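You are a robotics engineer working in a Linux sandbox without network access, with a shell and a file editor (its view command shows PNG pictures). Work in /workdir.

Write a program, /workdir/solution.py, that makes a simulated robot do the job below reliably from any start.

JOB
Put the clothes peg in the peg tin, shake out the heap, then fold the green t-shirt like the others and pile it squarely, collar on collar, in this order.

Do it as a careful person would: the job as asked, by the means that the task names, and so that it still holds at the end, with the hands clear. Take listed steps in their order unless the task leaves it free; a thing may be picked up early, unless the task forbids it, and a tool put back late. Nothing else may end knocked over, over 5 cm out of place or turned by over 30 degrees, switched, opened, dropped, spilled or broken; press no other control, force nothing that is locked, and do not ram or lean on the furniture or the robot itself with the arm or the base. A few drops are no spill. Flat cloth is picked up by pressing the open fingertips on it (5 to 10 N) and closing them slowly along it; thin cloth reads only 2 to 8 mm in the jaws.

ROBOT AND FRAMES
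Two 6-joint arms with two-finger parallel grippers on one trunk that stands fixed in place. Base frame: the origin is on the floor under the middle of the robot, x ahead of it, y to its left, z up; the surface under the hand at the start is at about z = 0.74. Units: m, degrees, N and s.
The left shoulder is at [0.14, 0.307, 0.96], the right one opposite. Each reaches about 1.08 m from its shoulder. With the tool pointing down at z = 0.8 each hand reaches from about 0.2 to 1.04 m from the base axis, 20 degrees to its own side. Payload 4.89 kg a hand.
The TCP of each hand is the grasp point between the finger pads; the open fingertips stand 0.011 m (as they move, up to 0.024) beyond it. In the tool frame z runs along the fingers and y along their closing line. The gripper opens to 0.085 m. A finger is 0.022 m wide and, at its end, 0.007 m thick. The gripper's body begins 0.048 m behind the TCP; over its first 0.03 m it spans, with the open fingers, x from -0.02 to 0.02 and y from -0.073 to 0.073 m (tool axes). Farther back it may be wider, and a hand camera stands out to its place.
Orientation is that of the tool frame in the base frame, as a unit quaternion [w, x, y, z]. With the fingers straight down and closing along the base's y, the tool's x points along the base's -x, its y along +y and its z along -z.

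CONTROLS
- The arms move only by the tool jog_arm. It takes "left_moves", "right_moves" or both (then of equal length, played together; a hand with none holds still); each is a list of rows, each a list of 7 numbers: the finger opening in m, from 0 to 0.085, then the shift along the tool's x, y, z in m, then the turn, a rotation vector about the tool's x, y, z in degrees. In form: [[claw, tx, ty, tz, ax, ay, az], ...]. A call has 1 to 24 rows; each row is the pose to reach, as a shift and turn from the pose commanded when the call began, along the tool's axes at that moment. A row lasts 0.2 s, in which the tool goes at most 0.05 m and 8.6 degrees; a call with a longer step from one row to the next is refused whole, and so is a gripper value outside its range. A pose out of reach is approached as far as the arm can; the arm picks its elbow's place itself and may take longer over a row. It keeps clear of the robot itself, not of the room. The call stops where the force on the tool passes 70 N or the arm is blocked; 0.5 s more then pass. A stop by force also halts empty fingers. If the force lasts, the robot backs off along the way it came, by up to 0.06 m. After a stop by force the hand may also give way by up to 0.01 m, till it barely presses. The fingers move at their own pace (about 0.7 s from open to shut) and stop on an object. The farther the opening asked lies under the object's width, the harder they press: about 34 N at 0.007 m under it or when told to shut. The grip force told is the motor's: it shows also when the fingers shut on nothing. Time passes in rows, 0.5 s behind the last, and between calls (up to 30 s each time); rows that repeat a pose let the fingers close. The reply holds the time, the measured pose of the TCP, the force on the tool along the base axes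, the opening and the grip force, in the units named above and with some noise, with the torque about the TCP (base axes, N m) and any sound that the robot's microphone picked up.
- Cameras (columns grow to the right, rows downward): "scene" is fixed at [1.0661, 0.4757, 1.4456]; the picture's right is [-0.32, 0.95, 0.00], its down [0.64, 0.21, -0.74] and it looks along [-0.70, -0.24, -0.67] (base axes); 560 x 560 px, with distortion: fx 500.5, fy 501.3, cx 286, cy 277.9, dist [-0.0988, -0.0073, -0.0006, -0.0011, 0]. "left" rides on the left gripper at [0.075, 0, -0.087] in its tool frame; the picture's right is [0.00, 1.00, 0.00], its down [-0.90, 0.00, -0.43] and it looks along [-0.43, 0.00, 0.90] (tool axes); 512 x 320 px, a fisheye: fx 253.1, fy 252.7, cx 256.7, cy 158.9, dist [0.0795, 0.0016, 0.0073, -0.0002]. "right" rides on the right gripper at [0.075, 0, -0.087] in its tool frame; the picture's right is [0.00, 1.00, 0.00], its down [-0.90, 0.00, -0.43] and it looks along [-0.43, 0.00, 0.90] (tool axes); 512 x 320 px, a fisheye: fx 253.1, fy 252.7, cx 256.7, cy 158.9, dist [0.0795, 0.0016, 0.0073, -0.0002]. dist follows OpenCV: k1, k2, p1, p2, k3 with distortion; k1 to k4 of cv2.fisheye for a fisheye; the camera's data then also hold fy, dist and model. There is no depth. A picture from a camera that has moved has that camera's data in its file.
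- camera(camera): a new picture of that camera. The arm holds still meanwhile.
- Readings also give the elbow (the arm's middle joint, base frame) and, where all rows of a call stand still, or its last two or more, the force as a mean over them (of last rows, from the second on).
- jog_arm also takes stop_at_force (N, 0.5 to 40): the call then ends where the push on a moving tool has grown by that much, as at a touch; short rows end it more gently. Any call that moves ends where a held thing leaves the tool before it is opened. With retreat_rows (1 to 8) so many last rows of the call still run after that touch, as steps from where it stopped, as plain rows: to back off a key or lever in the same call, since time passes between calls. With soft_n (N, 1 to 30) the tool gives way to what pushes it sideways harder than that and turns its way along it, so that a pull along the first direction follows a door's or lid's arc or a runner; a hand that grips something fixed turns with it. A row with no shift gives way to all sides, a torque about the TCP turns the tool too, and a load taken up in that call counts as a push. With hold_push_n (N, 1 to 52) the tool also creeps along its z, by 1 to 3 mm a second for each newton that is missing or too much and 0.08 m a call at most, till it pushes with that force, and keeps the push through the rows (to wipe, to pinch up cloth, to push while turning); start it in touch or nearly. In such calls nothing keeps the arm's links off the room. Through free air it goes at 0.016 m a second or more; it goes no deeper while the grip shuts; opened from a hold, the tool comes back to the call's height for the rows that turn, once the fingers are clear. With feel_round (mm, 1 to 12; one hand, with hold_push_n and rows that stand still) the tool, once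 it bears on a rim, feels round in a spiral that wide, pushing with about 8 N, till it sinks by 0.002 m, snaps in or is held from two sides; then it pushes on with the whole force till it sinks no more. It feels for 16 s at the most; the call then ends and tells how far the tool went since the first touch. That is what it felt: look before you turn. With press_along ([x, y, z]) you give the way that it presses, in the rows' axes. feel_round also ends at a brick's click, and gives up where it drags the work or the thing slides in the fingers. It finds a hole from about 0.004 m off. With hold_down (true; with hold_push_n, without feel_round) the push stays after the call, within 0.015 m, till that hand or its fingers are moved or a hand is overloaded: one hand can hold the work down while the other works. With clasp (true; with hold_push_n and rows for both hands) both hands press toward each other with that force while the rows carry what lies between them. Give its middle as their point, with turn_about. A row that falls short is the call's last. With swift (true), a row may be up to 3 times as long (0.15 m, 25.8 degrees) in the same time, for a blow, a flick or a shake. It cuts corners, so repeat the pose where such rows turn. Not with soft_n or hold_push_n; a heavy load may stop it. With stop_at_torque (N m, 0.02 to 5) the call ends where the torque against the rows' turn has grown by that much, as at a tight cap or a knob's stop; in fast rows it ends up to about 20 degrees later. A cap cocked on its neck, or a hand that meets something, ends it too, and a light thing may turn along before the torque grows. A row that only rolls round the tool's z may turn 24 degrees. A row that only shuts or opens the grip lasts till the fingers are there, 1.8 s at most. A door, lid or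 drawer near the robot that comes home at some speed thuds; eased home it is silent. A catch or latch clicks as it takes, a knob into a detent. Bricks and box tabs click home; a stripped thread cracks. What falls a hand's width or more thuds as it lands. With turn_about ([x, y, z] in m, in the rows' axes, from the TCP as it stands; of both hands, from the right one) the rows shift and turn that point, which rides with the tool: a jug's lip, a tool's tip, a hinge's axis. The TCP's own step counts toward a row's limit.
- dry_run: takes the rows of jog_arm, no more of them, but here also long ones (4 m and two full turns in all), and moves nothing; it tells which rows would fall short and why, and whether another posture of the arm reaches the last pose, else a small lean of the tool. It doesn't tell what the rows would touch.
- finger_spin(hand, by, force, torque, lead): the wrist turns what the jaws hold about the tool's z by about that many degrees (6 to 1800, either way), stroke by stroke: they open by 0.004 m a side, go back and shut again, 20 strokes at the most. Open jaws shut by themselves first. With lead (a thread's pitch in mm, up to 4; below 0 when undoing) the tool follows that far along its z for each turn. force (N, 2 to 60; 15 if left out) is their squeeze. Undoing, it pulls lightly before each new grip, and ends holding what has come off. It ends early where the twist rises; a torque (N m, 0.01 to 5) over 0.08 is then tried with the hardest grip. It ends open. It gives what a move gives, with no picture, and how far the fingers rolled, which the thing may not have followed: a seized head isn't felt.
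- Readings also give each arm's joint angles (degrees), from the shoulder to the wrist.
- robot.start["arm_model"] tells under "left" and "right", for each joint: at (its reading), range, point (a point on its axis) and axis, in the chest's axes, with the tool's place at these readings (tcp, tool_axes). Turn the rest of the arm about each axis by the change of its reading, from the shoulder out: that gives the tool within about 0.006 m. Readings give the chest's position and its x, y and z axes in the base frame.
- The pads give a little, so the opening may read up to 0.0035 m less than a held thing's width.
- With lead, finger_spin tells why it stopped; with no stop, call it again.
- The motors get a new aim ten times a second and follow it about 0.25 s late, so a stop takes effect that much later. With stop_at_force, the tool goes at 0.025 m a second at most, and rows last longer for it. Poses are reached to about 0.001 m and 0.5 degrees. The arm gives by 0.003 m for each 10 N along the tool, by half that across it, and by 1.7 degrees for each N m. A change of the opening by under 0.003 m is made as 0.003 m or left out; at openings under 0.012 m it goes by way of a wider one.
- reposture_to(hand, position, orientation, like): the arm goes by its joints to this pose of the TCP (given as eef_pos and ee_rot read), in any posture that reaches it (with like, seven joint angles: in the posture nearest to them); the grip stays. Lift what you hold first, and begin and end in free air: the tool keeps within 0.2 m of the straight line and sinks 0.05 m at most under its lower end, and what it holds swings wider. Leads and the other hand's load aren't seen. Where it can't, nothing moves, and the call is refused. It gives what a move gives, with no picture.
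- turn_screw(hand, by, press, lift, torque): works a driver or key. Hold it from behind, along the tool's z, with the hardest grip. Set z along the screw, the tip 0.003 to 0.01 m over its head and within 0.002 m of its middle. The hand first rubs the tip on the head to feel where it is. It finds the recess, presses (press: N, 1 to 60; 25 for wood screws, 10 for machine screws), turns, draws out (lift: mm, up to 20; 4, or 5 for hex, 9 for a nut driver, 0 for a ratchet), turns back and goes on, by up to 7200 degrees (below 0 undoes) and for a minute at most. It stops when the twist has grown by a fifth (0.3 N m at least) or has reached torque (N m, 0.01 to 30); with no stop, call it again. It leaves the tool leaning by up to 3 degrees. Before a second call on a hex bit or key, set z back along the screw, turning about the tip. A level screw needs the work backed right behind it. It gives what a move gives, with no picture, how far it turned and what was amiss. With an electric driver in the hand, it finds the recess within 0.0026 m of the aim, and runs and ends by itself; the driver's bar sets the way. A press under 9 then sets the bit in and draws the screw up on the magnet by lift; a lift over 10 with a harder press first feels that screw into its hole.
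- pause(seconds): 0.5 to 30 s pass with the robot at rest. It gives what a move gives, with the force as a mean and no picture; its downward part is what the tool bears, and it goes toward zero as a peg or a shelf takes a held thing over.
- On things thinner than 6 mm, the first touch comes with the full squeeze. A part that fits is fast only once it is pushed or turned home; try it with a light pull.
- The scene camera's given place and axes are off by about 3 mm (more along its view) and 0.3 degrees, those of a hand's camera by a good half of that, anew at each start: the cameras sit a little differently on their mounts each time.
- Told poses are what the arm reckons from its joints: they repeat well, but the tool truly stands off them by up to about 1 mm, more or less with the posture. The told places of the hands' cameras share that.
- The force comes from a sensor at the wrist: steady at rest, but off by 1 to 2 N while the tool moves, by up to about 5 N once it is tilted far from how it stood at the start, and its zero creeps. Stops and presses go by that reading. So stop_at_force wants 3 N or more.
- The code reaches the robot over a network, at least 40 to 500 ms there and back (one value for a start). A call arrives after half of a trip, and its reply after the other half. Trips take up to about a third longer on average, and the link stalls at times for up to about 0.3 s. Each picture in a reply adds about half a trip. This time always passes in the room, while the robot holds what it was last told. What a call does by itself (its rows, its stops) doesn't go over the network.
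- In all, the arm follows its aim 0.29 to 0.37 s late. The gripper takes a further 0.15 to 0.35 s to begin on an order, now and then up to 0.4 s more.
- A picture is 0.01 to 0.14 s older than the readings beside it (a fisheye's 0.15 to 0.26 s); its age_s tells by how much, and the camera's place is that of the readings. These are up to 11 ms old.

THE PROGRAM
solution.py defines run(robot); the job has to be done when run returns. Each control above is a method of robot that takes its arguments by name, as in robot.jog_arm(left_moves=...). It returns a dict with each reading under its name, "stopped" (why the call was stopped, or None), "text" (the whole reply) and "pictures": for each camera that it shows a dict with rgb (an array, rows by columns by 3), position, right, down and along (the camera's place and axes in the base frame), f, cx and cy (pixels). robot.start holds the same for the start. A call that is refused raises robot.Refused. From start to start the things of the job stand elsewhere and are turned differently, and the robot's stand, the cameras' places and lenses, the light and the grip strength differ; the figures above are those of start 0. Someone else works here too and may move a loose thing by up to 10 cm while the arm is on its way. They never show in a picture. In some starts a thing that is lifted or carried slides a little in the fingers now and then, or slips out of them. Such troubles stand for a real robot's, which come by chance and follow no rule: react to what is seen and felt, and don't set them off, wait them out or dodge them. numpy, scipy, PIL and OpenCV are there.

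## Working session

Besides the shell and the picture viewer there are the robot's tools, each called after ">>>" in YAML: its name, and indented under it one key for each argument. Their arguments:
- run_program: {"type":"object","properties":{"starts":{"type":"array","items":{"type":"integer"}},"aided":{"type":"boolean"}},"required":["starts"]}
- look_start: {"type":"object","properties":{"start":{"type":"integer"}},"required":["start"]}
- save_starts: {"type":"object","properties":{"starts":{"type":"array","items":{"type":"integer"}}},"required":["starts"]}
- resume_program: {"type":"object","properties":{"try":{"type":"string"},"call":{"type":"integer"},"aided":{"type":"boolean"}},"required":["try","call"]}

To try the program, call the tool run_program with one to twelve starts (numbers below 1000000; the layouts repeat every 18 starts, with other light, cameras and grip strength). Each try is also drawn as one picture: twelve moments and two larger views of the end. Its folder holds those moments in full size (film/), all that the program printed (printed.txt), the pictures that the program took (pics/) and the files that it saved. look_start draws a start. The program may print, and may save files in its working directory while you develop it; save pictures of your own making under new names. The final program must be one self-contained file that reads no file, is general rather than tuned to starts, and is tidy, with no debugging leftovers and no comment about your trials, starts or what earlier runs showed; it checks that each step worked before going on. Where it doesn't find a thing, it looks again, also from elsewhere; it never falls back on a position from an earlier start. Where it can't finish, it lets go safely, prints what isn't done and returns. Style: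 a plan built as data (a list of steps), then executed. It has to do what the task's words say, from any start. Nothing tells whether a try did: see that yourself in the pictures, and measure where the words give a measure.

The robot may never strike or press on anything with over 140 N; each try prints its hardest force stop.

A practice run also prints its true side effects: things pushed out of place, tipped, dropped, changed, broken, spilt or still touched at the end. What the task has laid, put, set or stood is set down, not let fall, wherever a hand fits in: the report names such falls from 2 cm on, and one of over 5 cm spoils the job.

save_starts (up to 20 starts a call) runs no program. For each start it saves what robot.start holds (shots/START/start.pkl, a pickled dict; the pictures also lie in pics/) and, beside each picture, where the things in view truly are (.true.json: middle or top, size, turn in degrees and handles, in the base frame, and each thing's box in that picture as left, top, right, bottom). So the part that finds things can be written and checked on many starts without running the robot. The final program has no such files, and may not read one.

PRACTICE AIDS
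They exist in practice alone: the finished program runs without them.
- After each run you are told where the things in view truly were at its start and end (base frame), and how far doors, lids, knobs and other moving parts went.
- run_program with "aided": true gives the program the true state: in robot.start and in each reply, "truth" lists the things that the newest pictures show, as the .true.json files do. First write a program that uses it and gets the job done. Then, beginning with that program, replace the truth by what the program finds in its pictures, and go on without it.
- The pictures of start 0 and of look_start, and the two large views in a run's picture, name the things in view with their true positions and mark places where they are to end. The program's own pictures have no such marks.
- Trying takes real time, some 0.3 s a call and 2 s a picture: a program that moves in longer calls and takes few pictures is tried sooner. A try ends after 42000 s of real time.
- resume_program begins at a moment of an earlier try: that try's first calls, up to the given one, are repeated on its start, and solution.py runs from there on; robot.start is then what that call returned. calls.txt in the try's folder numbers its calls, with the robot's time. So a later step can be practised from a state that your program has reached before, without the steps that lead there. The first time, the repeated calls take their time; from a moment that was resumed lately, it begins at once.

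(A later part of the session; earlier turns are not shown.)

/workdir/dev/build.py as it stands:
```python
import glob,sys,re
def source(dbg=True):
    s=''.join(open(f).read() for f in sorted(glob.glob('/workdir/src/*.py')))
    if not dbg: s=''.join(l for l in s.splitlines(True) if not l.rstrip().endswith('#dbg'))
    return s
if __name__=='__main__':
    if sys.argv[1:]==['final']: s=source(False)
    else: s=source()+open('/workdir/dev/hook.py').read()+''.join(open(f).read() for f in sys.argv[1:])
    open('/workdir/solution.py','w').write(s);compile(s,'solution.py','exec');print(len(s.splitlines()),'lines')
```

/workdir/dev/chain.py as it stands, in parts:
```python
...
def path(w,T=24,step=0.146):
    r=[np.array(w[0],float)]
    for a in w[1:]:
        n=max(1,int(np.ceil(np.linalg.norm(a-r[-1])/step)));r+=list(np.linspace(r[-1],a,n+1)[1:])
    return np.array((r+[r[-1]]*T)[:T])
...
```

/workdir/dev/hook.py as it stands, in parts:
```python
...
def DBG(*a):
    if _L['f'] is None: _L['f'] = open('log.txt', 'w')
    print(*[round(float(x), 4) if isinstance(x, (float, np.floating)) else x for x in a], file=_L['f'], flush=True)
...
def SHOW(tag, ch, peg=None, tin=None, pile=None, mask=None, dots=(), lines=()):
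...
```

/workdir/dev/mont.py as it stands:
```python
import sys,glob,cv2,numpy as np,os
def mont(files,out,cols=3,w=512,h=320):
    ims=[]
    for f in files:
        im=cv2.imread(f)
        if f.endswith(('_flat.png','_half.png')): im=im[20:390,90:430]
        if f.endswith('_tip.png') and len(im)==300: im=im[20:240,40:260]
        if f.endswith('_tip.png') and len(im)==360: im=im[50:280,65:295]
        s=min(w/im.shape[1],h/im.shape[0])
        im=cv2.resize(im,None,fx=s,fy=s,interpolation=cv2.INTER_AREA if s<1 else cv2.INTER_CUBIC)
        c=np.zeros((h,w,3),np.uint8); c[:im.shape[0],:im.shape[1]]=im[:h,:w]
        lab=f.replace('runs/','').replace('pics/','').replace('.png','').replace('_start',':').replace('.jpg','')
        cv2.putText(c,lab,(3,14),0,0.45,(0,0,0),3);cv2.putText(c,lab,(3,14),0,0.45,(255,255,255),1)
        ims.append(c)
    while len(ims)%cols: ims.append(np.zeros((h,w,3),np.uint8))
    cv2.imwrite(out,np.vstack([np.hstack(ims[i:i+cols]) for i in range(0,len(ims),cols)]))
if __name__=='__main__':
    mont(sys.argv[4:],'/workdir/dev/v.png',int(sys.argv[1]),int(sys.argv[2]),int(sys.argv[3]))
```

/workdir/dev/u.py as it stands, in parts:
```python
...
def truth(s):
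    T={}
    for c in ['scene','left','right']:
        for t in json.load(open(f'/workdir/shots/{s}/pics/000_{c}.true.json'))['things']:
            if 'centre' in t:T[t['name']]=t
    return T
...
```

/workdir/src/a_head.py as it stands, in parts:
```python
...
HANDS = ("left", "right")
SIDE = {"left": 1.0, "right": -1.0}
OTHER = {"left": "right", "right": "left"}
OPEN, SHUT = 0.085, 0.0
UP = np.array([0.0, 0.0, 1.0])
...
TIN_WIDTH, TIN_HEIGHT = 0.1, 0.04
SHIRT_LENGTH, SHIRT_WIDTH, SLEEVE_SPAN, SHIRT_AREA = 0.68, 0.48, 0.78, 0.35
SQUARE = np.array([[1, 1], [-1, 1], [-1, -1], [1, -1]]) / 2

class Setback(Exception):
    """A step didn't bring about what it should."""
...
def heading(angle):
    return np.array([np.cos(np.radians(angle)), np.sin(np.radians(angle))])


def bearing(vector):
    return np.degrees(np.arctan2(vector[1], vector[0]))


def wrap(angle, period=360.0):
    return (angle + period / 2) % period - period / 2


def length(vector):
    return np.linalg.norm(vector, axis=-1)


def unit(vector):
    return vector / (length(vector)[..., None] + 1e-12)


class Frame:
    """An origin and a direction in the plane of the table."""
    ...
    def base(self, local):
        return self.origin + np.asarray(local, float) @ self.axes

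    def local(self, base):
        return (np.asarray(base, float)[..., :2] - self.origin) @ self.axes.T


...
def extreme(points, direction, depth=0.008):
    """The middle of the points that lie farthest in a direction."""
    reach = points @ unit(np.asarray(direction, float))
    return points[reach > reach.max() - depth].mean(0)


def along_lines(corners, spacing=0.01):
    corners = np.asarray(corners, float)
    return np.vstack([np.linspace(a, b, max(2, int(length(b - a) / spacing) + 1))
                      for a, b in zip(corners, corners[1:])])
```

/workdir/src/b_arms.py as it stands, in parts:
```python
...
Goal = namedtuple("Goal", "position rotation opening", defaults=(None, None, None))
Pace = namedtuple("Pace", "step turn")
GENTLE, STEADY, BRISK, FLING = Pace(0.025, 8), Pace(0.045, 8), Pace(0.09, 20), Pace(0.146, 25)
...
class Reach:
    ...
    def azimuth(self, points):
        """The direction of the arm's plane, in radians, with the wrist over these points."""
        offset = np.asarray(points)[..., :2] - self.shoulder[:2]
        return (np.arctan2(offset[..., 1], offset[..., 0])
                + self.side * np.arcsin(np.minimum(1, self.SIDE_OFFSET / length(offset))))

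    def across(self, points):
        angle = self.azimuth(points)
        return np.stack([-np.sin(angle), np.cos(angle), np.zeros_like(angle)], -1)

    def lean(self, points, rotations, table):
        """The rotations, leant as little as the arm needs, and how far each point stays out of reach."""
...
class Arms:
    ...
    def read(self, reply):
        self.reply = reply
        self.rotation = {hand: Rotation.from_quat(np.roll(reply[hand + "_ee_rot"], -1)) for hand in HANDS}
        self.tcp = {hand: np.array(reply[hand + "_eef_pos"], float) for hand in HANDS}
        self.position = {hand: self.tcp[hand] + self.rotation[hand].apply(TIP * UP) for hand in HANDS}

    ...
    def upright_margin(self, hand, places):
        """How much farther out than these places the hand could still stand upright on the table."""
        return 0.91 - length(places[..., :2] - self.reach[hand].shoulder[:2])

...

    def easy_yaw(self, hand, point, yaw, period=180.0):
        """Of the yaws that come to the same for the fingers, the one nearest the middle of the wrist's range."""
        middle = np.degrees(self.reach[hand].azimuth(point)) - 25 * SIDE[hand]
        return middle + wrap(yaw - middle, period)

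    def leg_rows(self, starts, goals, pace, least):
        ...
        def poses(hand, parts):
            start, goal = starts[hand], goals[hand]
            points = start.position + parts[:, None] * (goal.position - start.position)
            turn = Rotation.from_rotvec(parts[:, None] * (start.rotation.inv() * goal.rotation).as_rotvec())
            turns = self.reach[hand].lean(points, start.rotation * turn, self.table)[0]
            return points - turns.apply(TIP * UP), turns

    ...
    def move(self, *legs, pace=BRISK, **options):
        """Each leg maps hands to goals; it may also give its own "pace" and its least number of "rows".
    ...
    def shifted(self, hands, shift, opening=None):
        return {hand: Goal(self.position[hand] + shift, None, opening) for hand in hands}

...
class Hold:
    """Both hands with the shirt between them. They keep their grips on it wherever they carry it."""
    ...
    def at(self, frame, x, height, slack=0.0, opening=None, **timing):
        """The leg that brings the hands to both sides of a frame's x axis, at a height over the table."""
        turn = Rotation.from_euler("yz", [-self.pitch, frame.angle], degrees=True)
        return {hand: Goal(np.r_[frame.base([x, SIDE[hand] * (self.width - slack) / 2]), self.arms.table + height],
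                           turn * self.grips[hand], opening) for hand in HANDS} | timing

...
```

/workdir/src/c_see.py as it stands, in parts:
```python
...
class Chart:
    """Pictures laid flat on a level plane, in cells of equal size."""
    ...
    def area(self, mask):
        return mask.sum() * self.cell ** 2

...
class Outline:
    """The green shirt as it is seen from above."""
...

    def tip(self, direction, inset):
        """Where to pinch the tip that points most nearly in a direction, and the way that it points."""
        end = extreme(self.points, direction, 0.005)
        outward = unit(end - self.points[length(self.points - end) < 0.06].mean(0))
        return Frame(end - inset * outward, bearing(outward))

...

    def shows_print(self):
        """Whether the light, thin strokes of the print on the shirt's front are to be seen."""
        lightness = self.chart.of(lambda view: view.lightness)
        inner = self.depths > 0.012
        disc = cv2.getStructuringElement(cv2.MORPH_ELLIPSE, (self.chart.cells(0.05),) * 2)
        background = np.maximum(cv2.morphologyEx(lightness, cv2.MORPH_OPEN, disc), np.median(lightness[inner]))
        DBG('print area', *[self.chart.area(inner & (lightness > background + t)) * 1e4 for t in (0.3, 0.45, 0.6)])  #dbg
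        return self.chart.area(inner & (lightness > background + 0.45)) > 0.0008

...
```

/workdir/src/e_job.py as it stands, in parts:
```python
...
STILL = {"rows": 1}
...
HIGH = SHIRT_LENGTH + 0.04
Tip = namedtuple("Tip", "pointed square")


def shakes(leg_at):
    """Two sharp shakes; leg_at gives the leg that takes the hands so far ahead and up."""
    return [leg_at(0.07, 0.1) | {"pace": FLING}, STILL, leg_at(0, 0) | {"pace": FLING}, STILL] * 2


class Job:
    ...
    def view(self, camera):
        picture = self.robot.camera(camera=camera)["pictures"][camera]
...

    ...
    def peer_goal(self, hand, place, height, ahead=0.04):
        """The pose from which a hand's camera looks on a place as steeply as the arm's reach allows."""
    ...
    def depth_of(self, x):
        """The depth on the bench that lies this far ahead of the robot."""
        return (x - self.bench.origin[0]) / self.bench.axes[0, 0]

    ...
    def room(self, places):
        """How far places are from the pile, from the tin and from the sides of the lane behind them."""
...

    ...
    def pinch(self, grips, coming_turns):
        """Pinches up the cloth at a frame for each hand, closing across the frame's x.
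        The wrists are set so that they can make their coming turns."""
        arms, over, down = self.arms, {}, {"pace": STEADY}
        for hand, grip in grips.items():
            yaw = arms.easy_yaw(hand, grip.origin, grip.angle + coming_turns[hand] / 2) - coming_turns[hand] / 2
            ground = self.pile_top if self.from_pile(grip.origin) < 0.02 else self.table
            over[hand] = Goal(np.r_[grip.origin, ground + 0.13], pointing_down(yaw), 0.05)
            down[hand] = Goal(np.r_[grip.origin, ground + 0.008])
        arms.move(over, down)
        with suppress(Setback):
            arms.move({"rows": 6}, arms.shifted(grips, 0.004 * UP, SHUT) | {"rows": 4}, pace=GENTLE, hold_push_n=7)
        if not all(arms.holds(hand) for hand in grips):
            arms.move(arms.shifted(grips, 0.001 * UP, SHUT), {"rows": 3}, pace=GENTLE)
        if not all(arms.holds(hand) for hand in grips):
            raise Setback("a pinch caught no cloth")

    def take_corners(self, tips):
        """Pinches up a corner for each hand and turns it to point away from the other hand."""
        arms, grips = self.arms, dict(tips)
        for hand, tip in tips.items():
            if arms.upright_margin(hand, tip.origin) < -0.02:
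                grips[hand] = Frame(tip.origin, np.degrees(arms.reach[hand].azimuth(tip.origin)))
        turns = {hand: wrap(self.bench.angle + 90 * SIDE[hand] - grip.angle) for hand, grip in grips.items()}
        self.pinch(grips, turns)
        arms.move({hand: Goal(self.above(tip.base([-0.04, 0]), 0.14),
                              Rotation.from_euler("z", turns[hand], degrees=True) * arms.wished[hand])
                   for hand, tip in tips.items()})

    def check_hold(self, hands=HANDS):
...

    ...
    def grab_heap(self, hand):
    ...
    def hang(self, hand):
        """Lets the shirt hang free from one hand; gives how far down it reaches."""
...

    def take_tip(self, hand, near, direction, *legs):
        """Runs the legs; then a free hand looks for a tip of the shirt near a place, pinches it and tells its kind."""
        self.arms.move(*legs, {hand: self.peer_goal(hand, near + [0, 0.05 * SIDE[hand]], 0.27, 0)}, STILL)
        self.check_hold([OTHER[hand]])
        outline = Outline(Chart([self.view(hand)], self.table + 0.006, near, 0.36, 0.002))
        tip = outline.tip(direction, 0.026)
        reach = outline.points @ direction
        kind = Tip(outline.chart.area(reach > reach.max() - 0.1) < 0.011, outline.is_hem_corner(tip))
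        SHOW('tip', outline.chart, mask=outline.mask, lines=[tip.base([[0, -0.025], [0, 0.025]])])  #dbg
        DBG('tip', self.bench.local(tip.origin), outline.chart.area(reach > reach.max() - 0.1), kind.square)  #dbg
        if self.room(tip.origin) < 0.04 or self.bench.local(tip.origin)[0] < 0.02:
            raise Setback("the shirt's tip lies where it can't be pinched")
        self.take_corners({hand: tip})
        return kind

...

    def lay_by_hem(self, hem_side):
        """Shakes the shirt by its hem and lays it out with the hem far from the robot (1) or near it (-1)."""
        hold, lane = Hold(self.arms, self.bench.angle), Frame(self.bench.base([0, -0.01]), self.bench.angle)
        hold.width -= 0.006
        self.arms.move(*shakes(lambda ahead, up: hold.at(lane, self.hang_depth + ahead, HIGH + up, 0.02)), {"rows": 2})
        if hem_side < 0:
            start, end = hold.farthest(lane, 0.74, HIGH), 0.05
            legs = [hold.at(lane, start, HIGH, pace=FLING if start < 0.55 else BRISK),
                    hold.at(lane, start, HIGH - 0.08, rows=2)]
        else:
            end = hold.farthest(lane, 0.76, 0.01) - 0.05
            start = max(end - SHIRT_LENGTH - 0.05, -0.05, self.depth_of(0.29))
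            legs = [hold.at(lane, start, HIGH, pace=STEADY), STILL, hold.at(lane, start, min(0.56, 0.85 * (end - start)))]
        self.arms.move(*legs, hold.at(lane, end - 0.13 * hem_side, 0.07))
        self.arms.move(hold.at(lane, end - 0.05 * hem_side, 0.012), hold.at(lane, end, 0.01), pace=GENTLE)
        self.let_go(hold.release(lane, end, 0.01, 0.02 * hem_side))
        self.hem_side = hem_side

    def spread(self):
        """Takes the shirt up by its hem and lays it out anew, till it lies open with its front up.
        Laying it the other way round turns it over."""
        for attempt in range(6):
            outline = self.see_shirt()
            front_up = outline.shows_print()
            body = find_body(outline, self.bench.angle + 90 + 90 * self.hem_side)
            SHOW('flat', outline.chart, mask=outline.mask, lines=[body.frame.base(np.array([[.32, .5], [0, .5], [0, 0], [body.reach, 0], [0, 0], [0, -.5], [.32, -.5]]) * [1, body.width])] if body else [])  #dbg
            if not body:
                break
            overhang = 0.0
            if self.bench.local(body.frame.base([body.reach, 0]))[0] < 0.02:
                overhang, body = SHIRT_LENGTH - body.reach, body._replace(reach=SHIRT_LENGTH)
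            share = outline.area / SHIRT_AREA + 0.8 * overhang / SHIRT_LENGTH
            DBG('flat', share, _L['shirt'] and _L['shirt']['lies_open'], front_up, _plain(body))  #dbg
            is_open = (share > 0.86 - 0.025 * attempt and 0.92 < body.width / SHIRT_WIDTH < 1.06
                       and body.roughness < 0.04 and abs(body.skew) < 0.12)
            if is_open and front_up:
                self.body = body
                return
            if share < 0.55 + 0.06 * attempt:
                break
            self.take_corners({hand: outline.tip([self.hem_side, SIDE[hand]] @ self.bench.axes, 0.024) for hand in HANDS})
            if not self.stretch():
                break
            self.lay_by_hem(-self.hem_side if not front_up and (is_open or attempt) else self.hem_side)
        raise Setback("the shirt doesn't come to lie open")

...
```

View /workdir/dev/v.png

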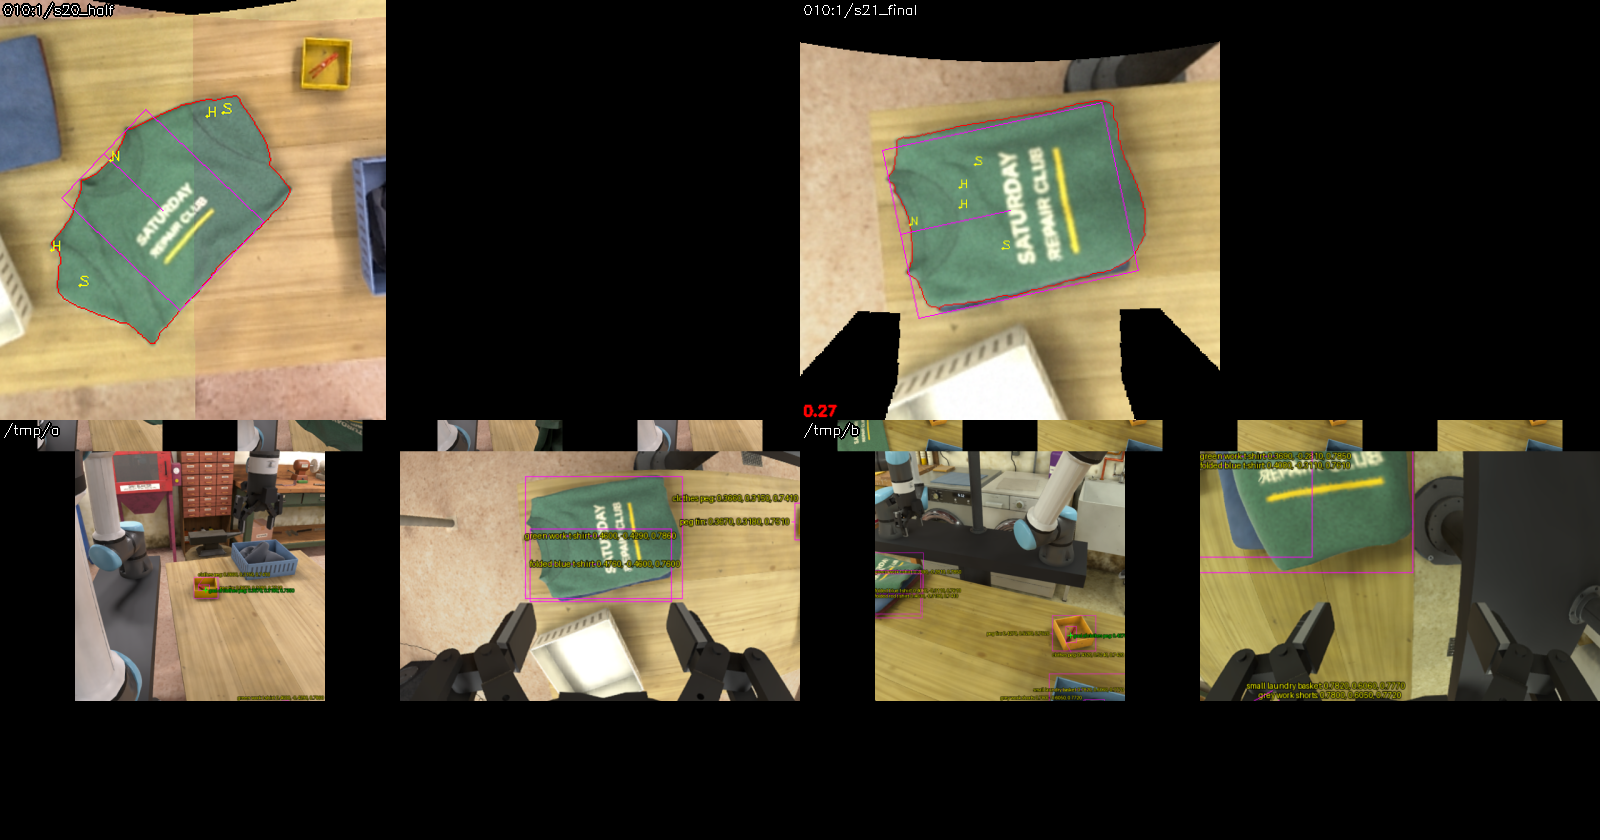

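```bash
cd /workdir && python3 - <<'E'
import cv2,numpy as np
def enh(a):
    g=a.astype(np.float32);m=np.median(g[...,1]);return np.clip((g-m*.45)*2.4,0,255).astype(np.uint8)
a=cv2.imread('runs/010_start1/pics/161_right.png')[15:205,150:380];cv2.imwrite('/tmp/a.png',enh(a))
b=cv2.imread('runs/010_start1/s20_half.png')[95:365,130:385];cv2.imwrite('/tmp/b.png',enh(b))
c=cv2.imread('runs/010_start1/s18_flat.png')[20:390,90:430];cv2.imwrite('/tmp/c.png',enh(c))
E
python3 dev/mont.py 3 530 500 /tmp/c.png /tmp/b.png /tmp/a.png
```

```text
(no output)
```

View /workdir/dev/v.png

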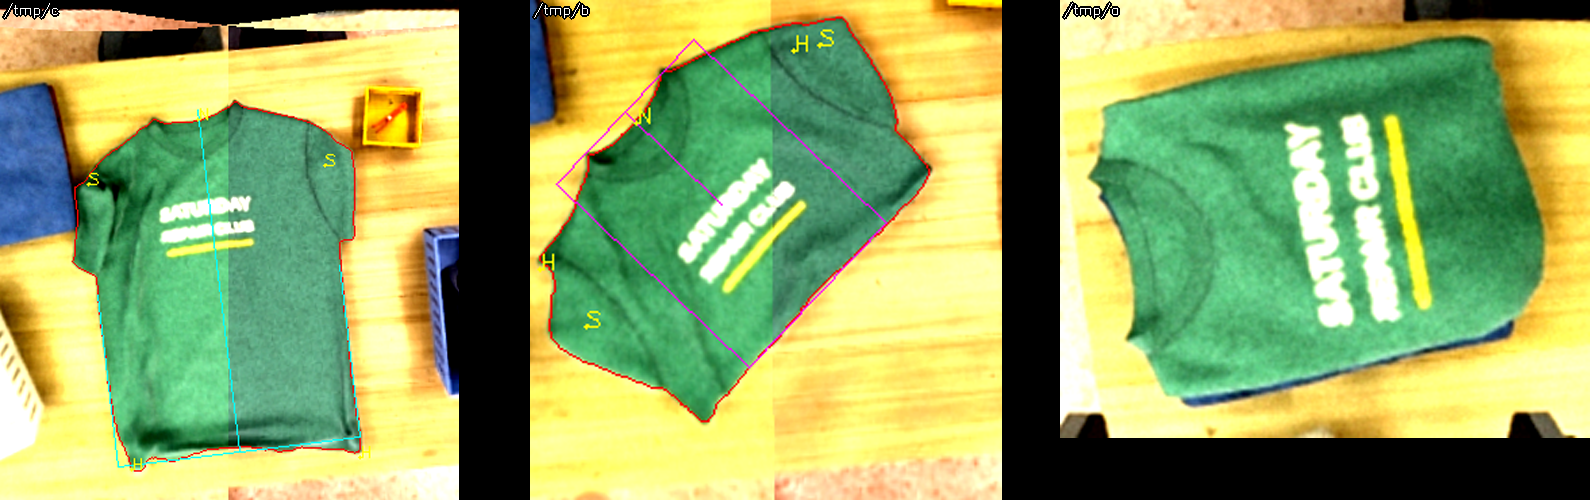

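```bash
cd /workdir && tail -1 runs/010_start1/truth.txt | cut -c1-1500; cat dev/fakecloth.py; cat dev/x2.py | head -50; python3 - <<'E'
import sys;sys.path.insert(0,'dev')
from u import *
for s in range(18):
    T=truth(s);p=T.get('folded blue t-shirt');c=json.load(open(f'shots/{s}/pics/000_scene.json'))
    print(s,p and (p['centre'],p.get('size'),p.get('turn_deg',p.get('turn'))),np.round(c['position'],2))
E
```

```text
128 [{'name': 'clothes peg', 'centre': [0.366, 0.315, 0.741], 'size': [0.074, 0.015, 0.012], 'yaw': 129.0, 'tilt': 0, 'foot_top_z': [0.735, 0.747]}, {'name': 'peg tin', 'top': [0.367, 0.318, 0.735], 'size': [0.09, 0.09], 'yaw': -93.0}, {'name': 'green work t-shirt', 'centre': [0.46, -0.429, 0.786], 'corners': [[0.625, -0.586, 0.781], [0.513, -0.253, 0.789], [0.311, -0.3, 0.79], [0.365, -0.636, 0.787]], 'top_z': 0.822, 'own_corners': [[0.437, -0.54, 0.773], [0.469, -0.54, 0.781], [0.533, -0.472, 0.785], [0.401, -0.516, 0.772]], 'lies_open': 0.27, 'neck': [0.495, -0.618, 0.772]}, {'name': 'folded blue t-shirt', 'centre': [0.476, -0.46, 0.76], 'size': [0.286, 0.372, 0.02], 'yaw': -168.0, 'tilt': 0, 'foot_top_z': [0.751, 0.77]}, {'name': 'folded red t-shirt', 'centre': [0.48, -0.467, 0.74], 'size': [0.286, 0.372, 0.02], 'yaw': -169.0, 'tilt': 0, 'foot_top_z': [0.728, 0.753]}, {'name': 'peg tin', 'centre': [0.367, 0.318, 0.751], 'size': [0.1, 0.1, 0.04], 'yaw': -93.0, 'tilt': 0, 'foot_top_z': [0.731, 0.771]}]
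def fake_cloth(f):
    import inspect,os
    half=np.array([[0,.24],[.43,.24],[.42,.29],[.55,.3],[.62,.214],[.68,.078],[.652,0]]);T=np.vstack([half,half[::-1]*[1,-1]])
    G=f.G;st={'n':0,'flat':0}
    def polys(f):
        fr={x.function:x.frame.f_locals for x in inspect.stack()[:12]};job=fr['view']['self'];A=job.arms;B=job.bench
        def flat(p,z=0.005): return np.c_[p,np.full(len(p),job.table+z)]
        if 'grab_heap' in fr: return [(flat(B.base(SQUARE*0.2+[0.26,0])),G)]
        if 'hang' in fr:
            st['n']+=1;p=A.position[fr['hang']['hand']];L=0.45 if st['n']==1 else 0.8
            return [(p+np.array([[0,0,0],[.1,0,-L/2],[0,0,-L],[-.1,0,-L/2]]),G)]
        if 'take_tip' in fr: return [(flat(Frame(fr['take_tip']['near'],bearing(fr['take_tip']['direction'])).base([[0,0],[-.25,.25],[-.25,-.25]])),G)]
        if 'take_sleeves' in fr: return [(flat(B.base([[.33,.1*int(os.environ.get('P','1'))],[.05,.3],[.05,-.3]])),G)]
        if 'spread' in fr:
            st['flat']+=1
            F=Frame(B.base([0.05,0]),B.angle) if job.hem_side<0 else Frame(B.base([min(0.72,job.depth_of(0.92 if st['flat']<0 else 1.02)),0]),B.angle+180)
            return [(flat(F.base(T)),G)]+[(flat(F.base(SQUARE*[.02,.16]+[.41,0])),(230,230,220))]*(st['flat']>2 or os.environ.get('P')=='-1')
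        if 'see_half' in fr: return [(flat(job.half.base(np.maximum(T-[.32,0],[0,-1]))),G)]
        if 'check_pile' in fr: return [(flat(job.pile_corners(),0.05),G)]
        return []
    global lies_in_tin
    def lies_in_tin(*a): f.polys=polys;f.width=0.004;return True
    td=Arms.touch_down
    Arms.touch_down=lambda s,h,d: 0.78 if h=='right' else td(s,h,d)

def _study(job):
    arms=job.arms;job.find_things();job.measure_pile();job.mark_lane();P=job.pile;W=P.width;top=job.pile_top-job.table;F=0.2
    DBG('PILE',P.frame.origin,P.frame.angle,job.bench.origin,job.bench.angle)
    for s in (-1,1):
      place=Frame(P.frame.base([-0.025,s*W/2]),P.frame.angle+90)
      mid=Frame(job.bench.base([0.3,-0.1]),P.frame.angle+90)
      arms.move({h:Goal(job.above(mid.base([0,SIDE[h]*0.128]),0.5),pointing_down(P.frame.angle),0.0) for h in HANDS})
      hold=Hold(arms);g0=dict(hold.grips)
      for tilt in (-40,-20,0,20,40):
        hold.grips={h:Rotation.from_euler('y',-tilt,degrees=True)*g0[h] for h in HANDS}
        path=[(W-F,W+F+.03),(W-F/2,W+F/2),(W+.02,W-.03),(W/2,W/2),(.015,.02),(-.025,.03),(-.025,.12)]
        mv={}
        for h in HANDS:
            rows=[];back=arms.rotation[h].inv()
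            for x,z in path:
                g=hold.at(place,-s*x,top+z)[h];r=arms.reach[h].lean(g.position[None],g.rotation,job.table)[0][0]
                rows.append([0.0]+back.apply(g.position-r.apply(TIP*UP)-arms.tcp[h]).tolist()+(back*r).as_rotvec(degrees=True).tolist())
            mv[h+'_moves']=rows
        t=job.robot.r.dry_run(**mv)
        DBG('DRY',s,tilt,{k:v for k,v in t.items() if k!='pictures'})
def _run(robot): _study(Job(robot))
0 None [1.07 0.48 1.45]
1 None [ 0.26 -0.51  1.35]
2 None [ 0.94 -0.28  1.85]
3 ([0.627, -0.332, 0.761], [0.286, 0.372, 0.02], None) [0.92 0.69 1.59]
4 ([0.518, -0.422, 0.773], [0.286, 0.372, 0.02], None) [1.07 0.48 1.37]
5 None [1.13 0.25 1.41]
6 None [0.97 0.34 1.46]
7 None [1.   0.46 1.38]
8 ([0.462, -0.43, 0.777], [0.286, 0.372, 0.02], None) [0.85 0.64 1.49]
9 ([0.458, -0.333, 0.769], [0.286, 0.372, 0.02], None) [0.91 0.27 1.52]
10 None [0.88 0.72 1.42]
11 None [0.84 0.23 1.56]
12 None [0.9  0.28 1.47]
13 None [ 0.85 -0.08  1.61]
14 None [0.97 0.15 1.4 ]
15 ([0.614, -0.378, 0.76], [0.286, 0.372, 0.02], None) [ 0.88 -0.19  1.39]
16 None [ 1.01 -0.09  1.35]
17 None [0.69 0.84 1.36]
```

```bash
cd /workdir && cp -r src /tmp/src_012 && python3 - <<'E'
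import re
p='src/b_arms.py';s=open(p).read()
s=s.replace('''    def across(self, points):''','''    def yaw(self, goal):
        """The tool's yaw, counted so that the wrist never passes its stop between two such yaws."""
        middle = np.degrees(self.azimuth(goal.position))
        return middle + wrap(bearing(goal.rotation.apply([0, 1, 0])) - 90 - middle)

    def across(self, points):''')
s=s.replace('''    def easy_yaw(self, hand, point, yaw, period=180.0):
        """Of the yaws that come to the same for the fingers, the one nearest the middle of the wrist's range."""
        middle = np.degrees(self.reach[hand].azimuth(point)) - 25 * SIDE[hand]
        return middle + wrap(yaw - middle, period)
''','''    def easy_yaw(self, hand, point, yaw, period=180.0, coming_turn=0.0):
        """Of the yaws that come to the same for the fingers, one that leaves the wrist room for a coming turn
        and rather has the camera away from the other hand."""
        outward = np.clip(65 - abs(coming_turn) / 2, 0, 25) * SIDE[hand]
        middle = np.degrees(self.reach[hand].azimuth(point)) - outward - coming_turn / 2
        return middle + wrap(yaw - middle, period)
''')
s=s.replace('''            turn = Rotation.from_rotvec(parts[:, None] * (start.rotation.inv() * goal.rotation).as_rotvec())
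            turns = self.reach[hand].lean(points, start.rotation * turn, self.table)[0]
''','''            spin = np.radians(reach.yaw(goal) - reach.yaw(start)) * UP
            tilt = ((Rotation.from_rotvec(spin) * start.rotation).inv() * goal.rotation).as_rotvec()
            spins, tilts = (Rotation.from_rotvec(parts[:, None] * turn) for turn in (spin, tilt))
            turns = reach.lean(points, spins * start.rotation * tilts, self.table)[0]
''').replace("            start, goal = starts[hand], goals[hand]\n","            start, goal, reach = starts[hand], goals[hand], self.reach[hand]\n")
open(p,'w').write(s)

p='src/c_see.py';s=open(p).read()
a=s.index('    def tip(self, direction, inset):');b=s.index('    def shows_print(self):')
s=s[:a]+'''    def tip(self, direction, among=slice(None)):
        """Where to pinch the tip that points most nearly in a direction, and the way that it points."""
        end = extreme(self.points[among], direction, 0.005)
        outward = unit(end - self.points[length(self.points - end) < 0.06].mean(0))
        return Frame(end - INSET * outward, bearing(outward))

    def is_pointed(self, direction):
        reach = self.points @ direction
        return self.chart.area(reach > reach.max() - 0.1) < 0.0125

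    def hem_corners(self, bench):
        """The tip for each hand, if it is the straight hem with its square corners that lies farthest away."""
        depths = bench.local(self.points)[:, 0]
        tips = {hand: self.tip([1, SIDE[hand]] @ bench.axes, depths > depths.max() - 0.2) for hand in HANDS}
        left, right = (tip.base([INSET, 0]) for tip in tips.values())
        side = 0.08 * heading(bearing(left - right) + 90)
        astray = np.abs(self.depth(along_lines([left + side, left, right, right + side]))).max()
        DBG('hem?', length(left - right), astray)  #dbg
        return tips if astray < 0.035 and 0.86 < length(left - right) / SHIRT_WIDTH < 1.07 else None

'''+s[b:]
open(p,'w').write(s)

p='src/a_head.py';s=open(p).read()
s=s.replace("SHIRT_LENGTH, SHIRT_WIDTH, SLEEVE_SPAN, SHIRT_AREA = 0.68, 0.48, 0.78, 0.35\n","SHIRT_LENGTH, SHIRT_WIDTH, SHIRT_DIAGONAL, SHIRT_AREA = 0.68, 0.48, 0.8, 0.35\nINSET = 0.025\n")
open(p,'w').write(s)

p='src/e_job.py';s=open(p).read()
s=s.replace('Tip = namedtuple("Tip", "pointed square")\n','')
s=s.replace("arms.easy_yaw(hand, grip.origin, grip.angle + coming_turns[hand] / 2) - coming_turns[hand] / 2","arms.easy_yaw(hand, grip.origin, grip.angle, coming_turn=coming_turns[hand])")
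s=s.replace('''        arms, grips = self.arms, dict(tips)
        for hand, tip in tips.items():
            if arms.upright_margin(hand, tip.origin) < -0.02:
                grips[hand] = Frame(tip.origin, np.degrees(arms.reach[hand].azimuth(tip.origin)))
''','''        arms, grips = self.arms, {}
        for hand, tip in tips.items():
            places = along_lines([tip.origin, tip.base([-0.07, 0])])
            free = (self.room(places) > 0.035) & (self.bench.local(places)[:, 0] > 0.02)
            if not free.any():
                raise Setback("the shirt's tip lies where it can't be pinched")
            place = places[free][0]
            upright = arms.upright_margin(hand, place) > -0.02
            grips[hand] = Frame(place, tip.angle if upright else np.degrees(arms.reach[hand].azimuth(place)))
''')
a=s.index('    def take_tip(self');b=s.index('    def lay_by_hem(self')
s=s[:a]+'''    def see_trailed(self, hand, near, height, *legs):
        """Runs the legs; then a free hand looks at the part of the shirt that lies near a place."""
        self.arms.move(*legs, {hand: self.peer_goal(hand, near + [0, 0.05 * SIDE[hand]], height, 0)}, STILL)
        self.check_hold([OTHER[hand]])
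        return Outline(Chart([self.view(hand)], self.table + 0.006, near, 0.4))

    def take_far_corners(self):
        """Passes the shirt from hand to hand by its lowest tip, till they hold two corners that lie far apart:
        as a rule a pointed one of the hem and a blunt shoulder."""
        hand, depth = "right", self.hang_depth
        self.grab_heap(hand)
        for count in range(4):
            self.span, side = self.hang(hand), SIDE[hand]
            outline = self.see_trailed(
                OTHER[hand], self.bench.base([depth, -0.07 * side]), 0.27,
                {hand: Goal(self.at(depth, -0.1 * side, self.span + 0.01)), "rows": 4},
                {hand: Goal(self.at(depth, 0.23 * side, max(0.14, self.span - 0.25))), "pace": STEADY})
            hand, direction = OTHER[hand], -side * self.bench.axes[1]
            SHOW('tip', outline.chart, mask=outline.mask, dots=[outline.tip(direction).origin])  #dbg
            self.take_corners({hand: outline.tip(direction)})
            if count and self.span > 0.85 * SHIRT_LENGTH:
                self.hem_hand = hand if outline.is_pointed(direction) else OTHER[hand]
                return
        raise Setback("the shirt doesn't come to hang at its full length")

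    def trail(self, hand, width, drop):
        """Shakes the shirt between the hands and trails its lower part onto the table;
        one hand then lets go and looks at it."""
        arms, side = self.arms, SIDE[hand]

        def both(depth, height, apart=width, **timing):
            return {each: Goal(self.at(depth, SIDE[each] * apart / 2, height)) for each in HANDS} | timing

        near, far = 0.1, np.clip(self.depth_of(0.92), 0.42, 0.5)
        low = max(0.14, drop + 0.05 - (far - near))
        arms.move(both(self.hang_depth, HIGH), *shakes(lambda ahead, up: both(self.hang_depth + ahead, HIGH + up)),
                  both(far + 0.04, drop + 0.08, rows=5))
        arms.move(both(far, drop), both(near, low, min(width, 0.56)), both(near, 0.1, 0.38), pace=STEADY)
        return self.see_trailed(hand, self.bench.base([far - 0.03, 0]), 0.4, {hand: Goal(opening=OPEN)}, {"rows": 3},
                                {hand: Goal(self.at(near, 0.19 * side, 0.25)),
                                 OTHER[hand]: Goal(self.at(near, -0.24 * side, 0.11))})

    def stretch(self, most):
        """Lifts the shirt and draws the hands apart till it is taut; gives how far apart they then are."""
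        hold = Hold(self.arms, self.bench.angle)
        hold.width = 0.72 * SHIRT_WIDTH
        self.arms.move(hold.at(self.bench, self.hang_depth + 0.05, 0.3), hold.at(self.bench, self.hang_depth, HIGH))
        self.check_hold()
        self.arms.move(hold.at(self.bench, self.hang_depth, HIGH, slack=hold.width - most),
                       pace=Pace(0.01, 8), stop_at_force=3.5)
        self.check_hold()
        DBG('width', Hold(self.arms).width)  #dbg
        return Hold(self.arms).width

    def take_hem(self):
        """The hands take the lowest corner in turn, till the hem hangs lowest; then they take its two corners."""
        hand, width, drop = self.hem_hand, self.span - 0.15, 0.48
        for _ in range(7):
            outline = self.trail(hand, width, drop)
            corners = outline.hem_corners(self.bench)
            tips = corners or {hand: outline.tip(heading(self.bench.angle + 15 * SIDE[hand]))}
            SHOW('trail', outline.chart, mask=outline.mask, dots=[tip.origin for tip in tips.values()])  #dbg
            DBG('trail', hand, drop, *[self.bench.local(tip.origin) for tip in tips.values()])  #dbg
            hand = OTHER[hand]
            if corners:
                self.arms.move({hand: Goal(opening=OPEN)}, {"rows": 3}, self.arms.shifted([hand], 0.13 * UP, OPEN))
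            self.take_corners(tips)
            width = self.stretch(SHIRT_DIAGONAL - 2 * INSET) - 0.025
            if corners and width < SHIRT_WIDTH:
                return self.lay_by_hem(-1)
            drop = np.interp(width, [0.43, 0.66], [0.65, 0.48])
        raise Setback("the hands don't find the hem")

'''+s[b:]
s=s.replace("outline.tip([self.hem_side, SIDE[hand]] @ self.bench.axes, 0.024)","outline.tip([self.hem_side, SIDE[hand]] @ self.bench.axes)")
s=s.replace("            if not self.stretch():\n","            if self.stretch(SHIRT_WIDTH + 0.02) > SHIRT_WIDTH + 0.01:\n")
open(p,'w').write(s)
E
grep -n "SLEEVE_SPAN" src/*.py; grep DRY runs/011_start14/log.txt | cut -c1-700 | head -5
```

```text
DRY -1 -40 {'stopped': None, 'text': 'left hand would fall short: row 1, 2, 3, 4, 5, 6, 7 (row 1: joint 3 at its end (1 is at the shoulder); short by 0.105 m and 19.0 degrees; no clear posture reaches the last pose from here)\nright hand would fall short: row 1 (row 1: the arm would meet the other arm; short by 0.057 m and 5.0 degrees; another posture of the arm reaches the last pose)', 'left hand would fall short': 'row 1, 2, 3, 4, 5, 6, 7 (row 1: joint 3 at its end (1 is at the shoulder); short by 0.105 m and 19.0 degrees; no clear posture reaches the last pose from here)', 'right hand would fall short': 'row 1 (row 1: the arm would meet the other arm; short by 0.057 m and 5.0 degrees; ano
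DRY -1 -20 {'stopped': None, 'text': 'left hand would fall short: row 1, 2, 3, 4, 5, 6, 7 (row 1: joint 3 at its end (1 is at the shoulder); short by 0.052 m and 9.0 degrees; another posture of the arm reaches the last pose)\nright hand would fall short: row 1 (row 1: the arm would meet the other arm; short by 0.035 m and 2.0 degrees; another posture of the arm reaches the last pose)', 'left hand would fall short': 'row 1, 2, 3, 4, 5, 6, 7 (row 1: joint 3 at its end (1 is at the shoulder); short by 0.052 m and 9.0 degrees; another posture of the arm reaches the last pose)', 'right hand would fall short': 'row 1 (row 1: the arm would meet the other arm; short by 0.035 m and 2.0 degrees; anoth
DRY -1 0 {'stopped': None, 'text': 'left hand would fall short: row 1, 2, 3, 4, 5, 6 (row 1: the arm would meet the other arm; short by 0.096 m and 16.0 degrees; another posture of the arm reaches the last pose)\nright hand would fall short: row 2, 5 (row 2: the arm would meet the other arm; short by 0.149 m and 0.0 degrees; another posture of the arm reaches the last pose)', 'left hand would fall short': 'row 1, 2, 3, 4, 5, 6 (row 1: the arm would meet the other arm; short by 0.096 m and 16.0 degrees; another posture of the arm reaches the last pose)', 'right hand would fall short': 'row 2, 5 (row 2: the arm would meet the other arm; short by 0.149 m and 0.0 degrees; another posture of the 
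DRY -1 20 {'stopped': None, 'text': 'left hand would fall short: row 1, 2, 3, 4, 5, 6, 7 (row 1: the arm would meet the other arm; short by 0.164 m and 27.0 degrees; no clear posture reaches the last pose from here)\nright hand would fall short: row 2, 4, 5 (row 2: the arm would meet the other arm; short by 0.147 m and 0.0 degrees; another posture of the arm reaches the last pose)', 'left hand would fall short': 'row 1, 2, 3, 4, 5, 6, 7 (row 1: the arm would meet the other arm; short by 0.164 m and 27.0 degrees; no clear posture reaches the last pose from here)', 'right hand would fall short': 'row 2, 4, 5 (row 2: the arm would meet the other arm; short by 0.147 m and 0.0 degrees; another po
DRY -1 40 {'stopped': None, 'text': 'left hand would fall short: row 1, 2, 3, 4, 5, 6, 7 (row 1: the arm would meet the other arm; short by 0.211 m and 32.0 degrees; no clear posture reaches the last pose from here)\nright hand would fall short: row 1, 7 (row 1: the arm would meet the other arm; short by 0.207 m and 20.0 degrees; another posture of the arm reaches the last pose)', 'left hand would fall short': 'row 1, 2, 3, 4, 5, 6, 7 (row 1: the arm would meet the other arm; short by 0.211 m and 32.0 degrees; no clear posture reaches the last pose from here)', 'right hand would fall short': 'row 1, 7 (row 1: the arm would meet the other arm; short by 0.207 m and 20.0 degrees; another postur
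```

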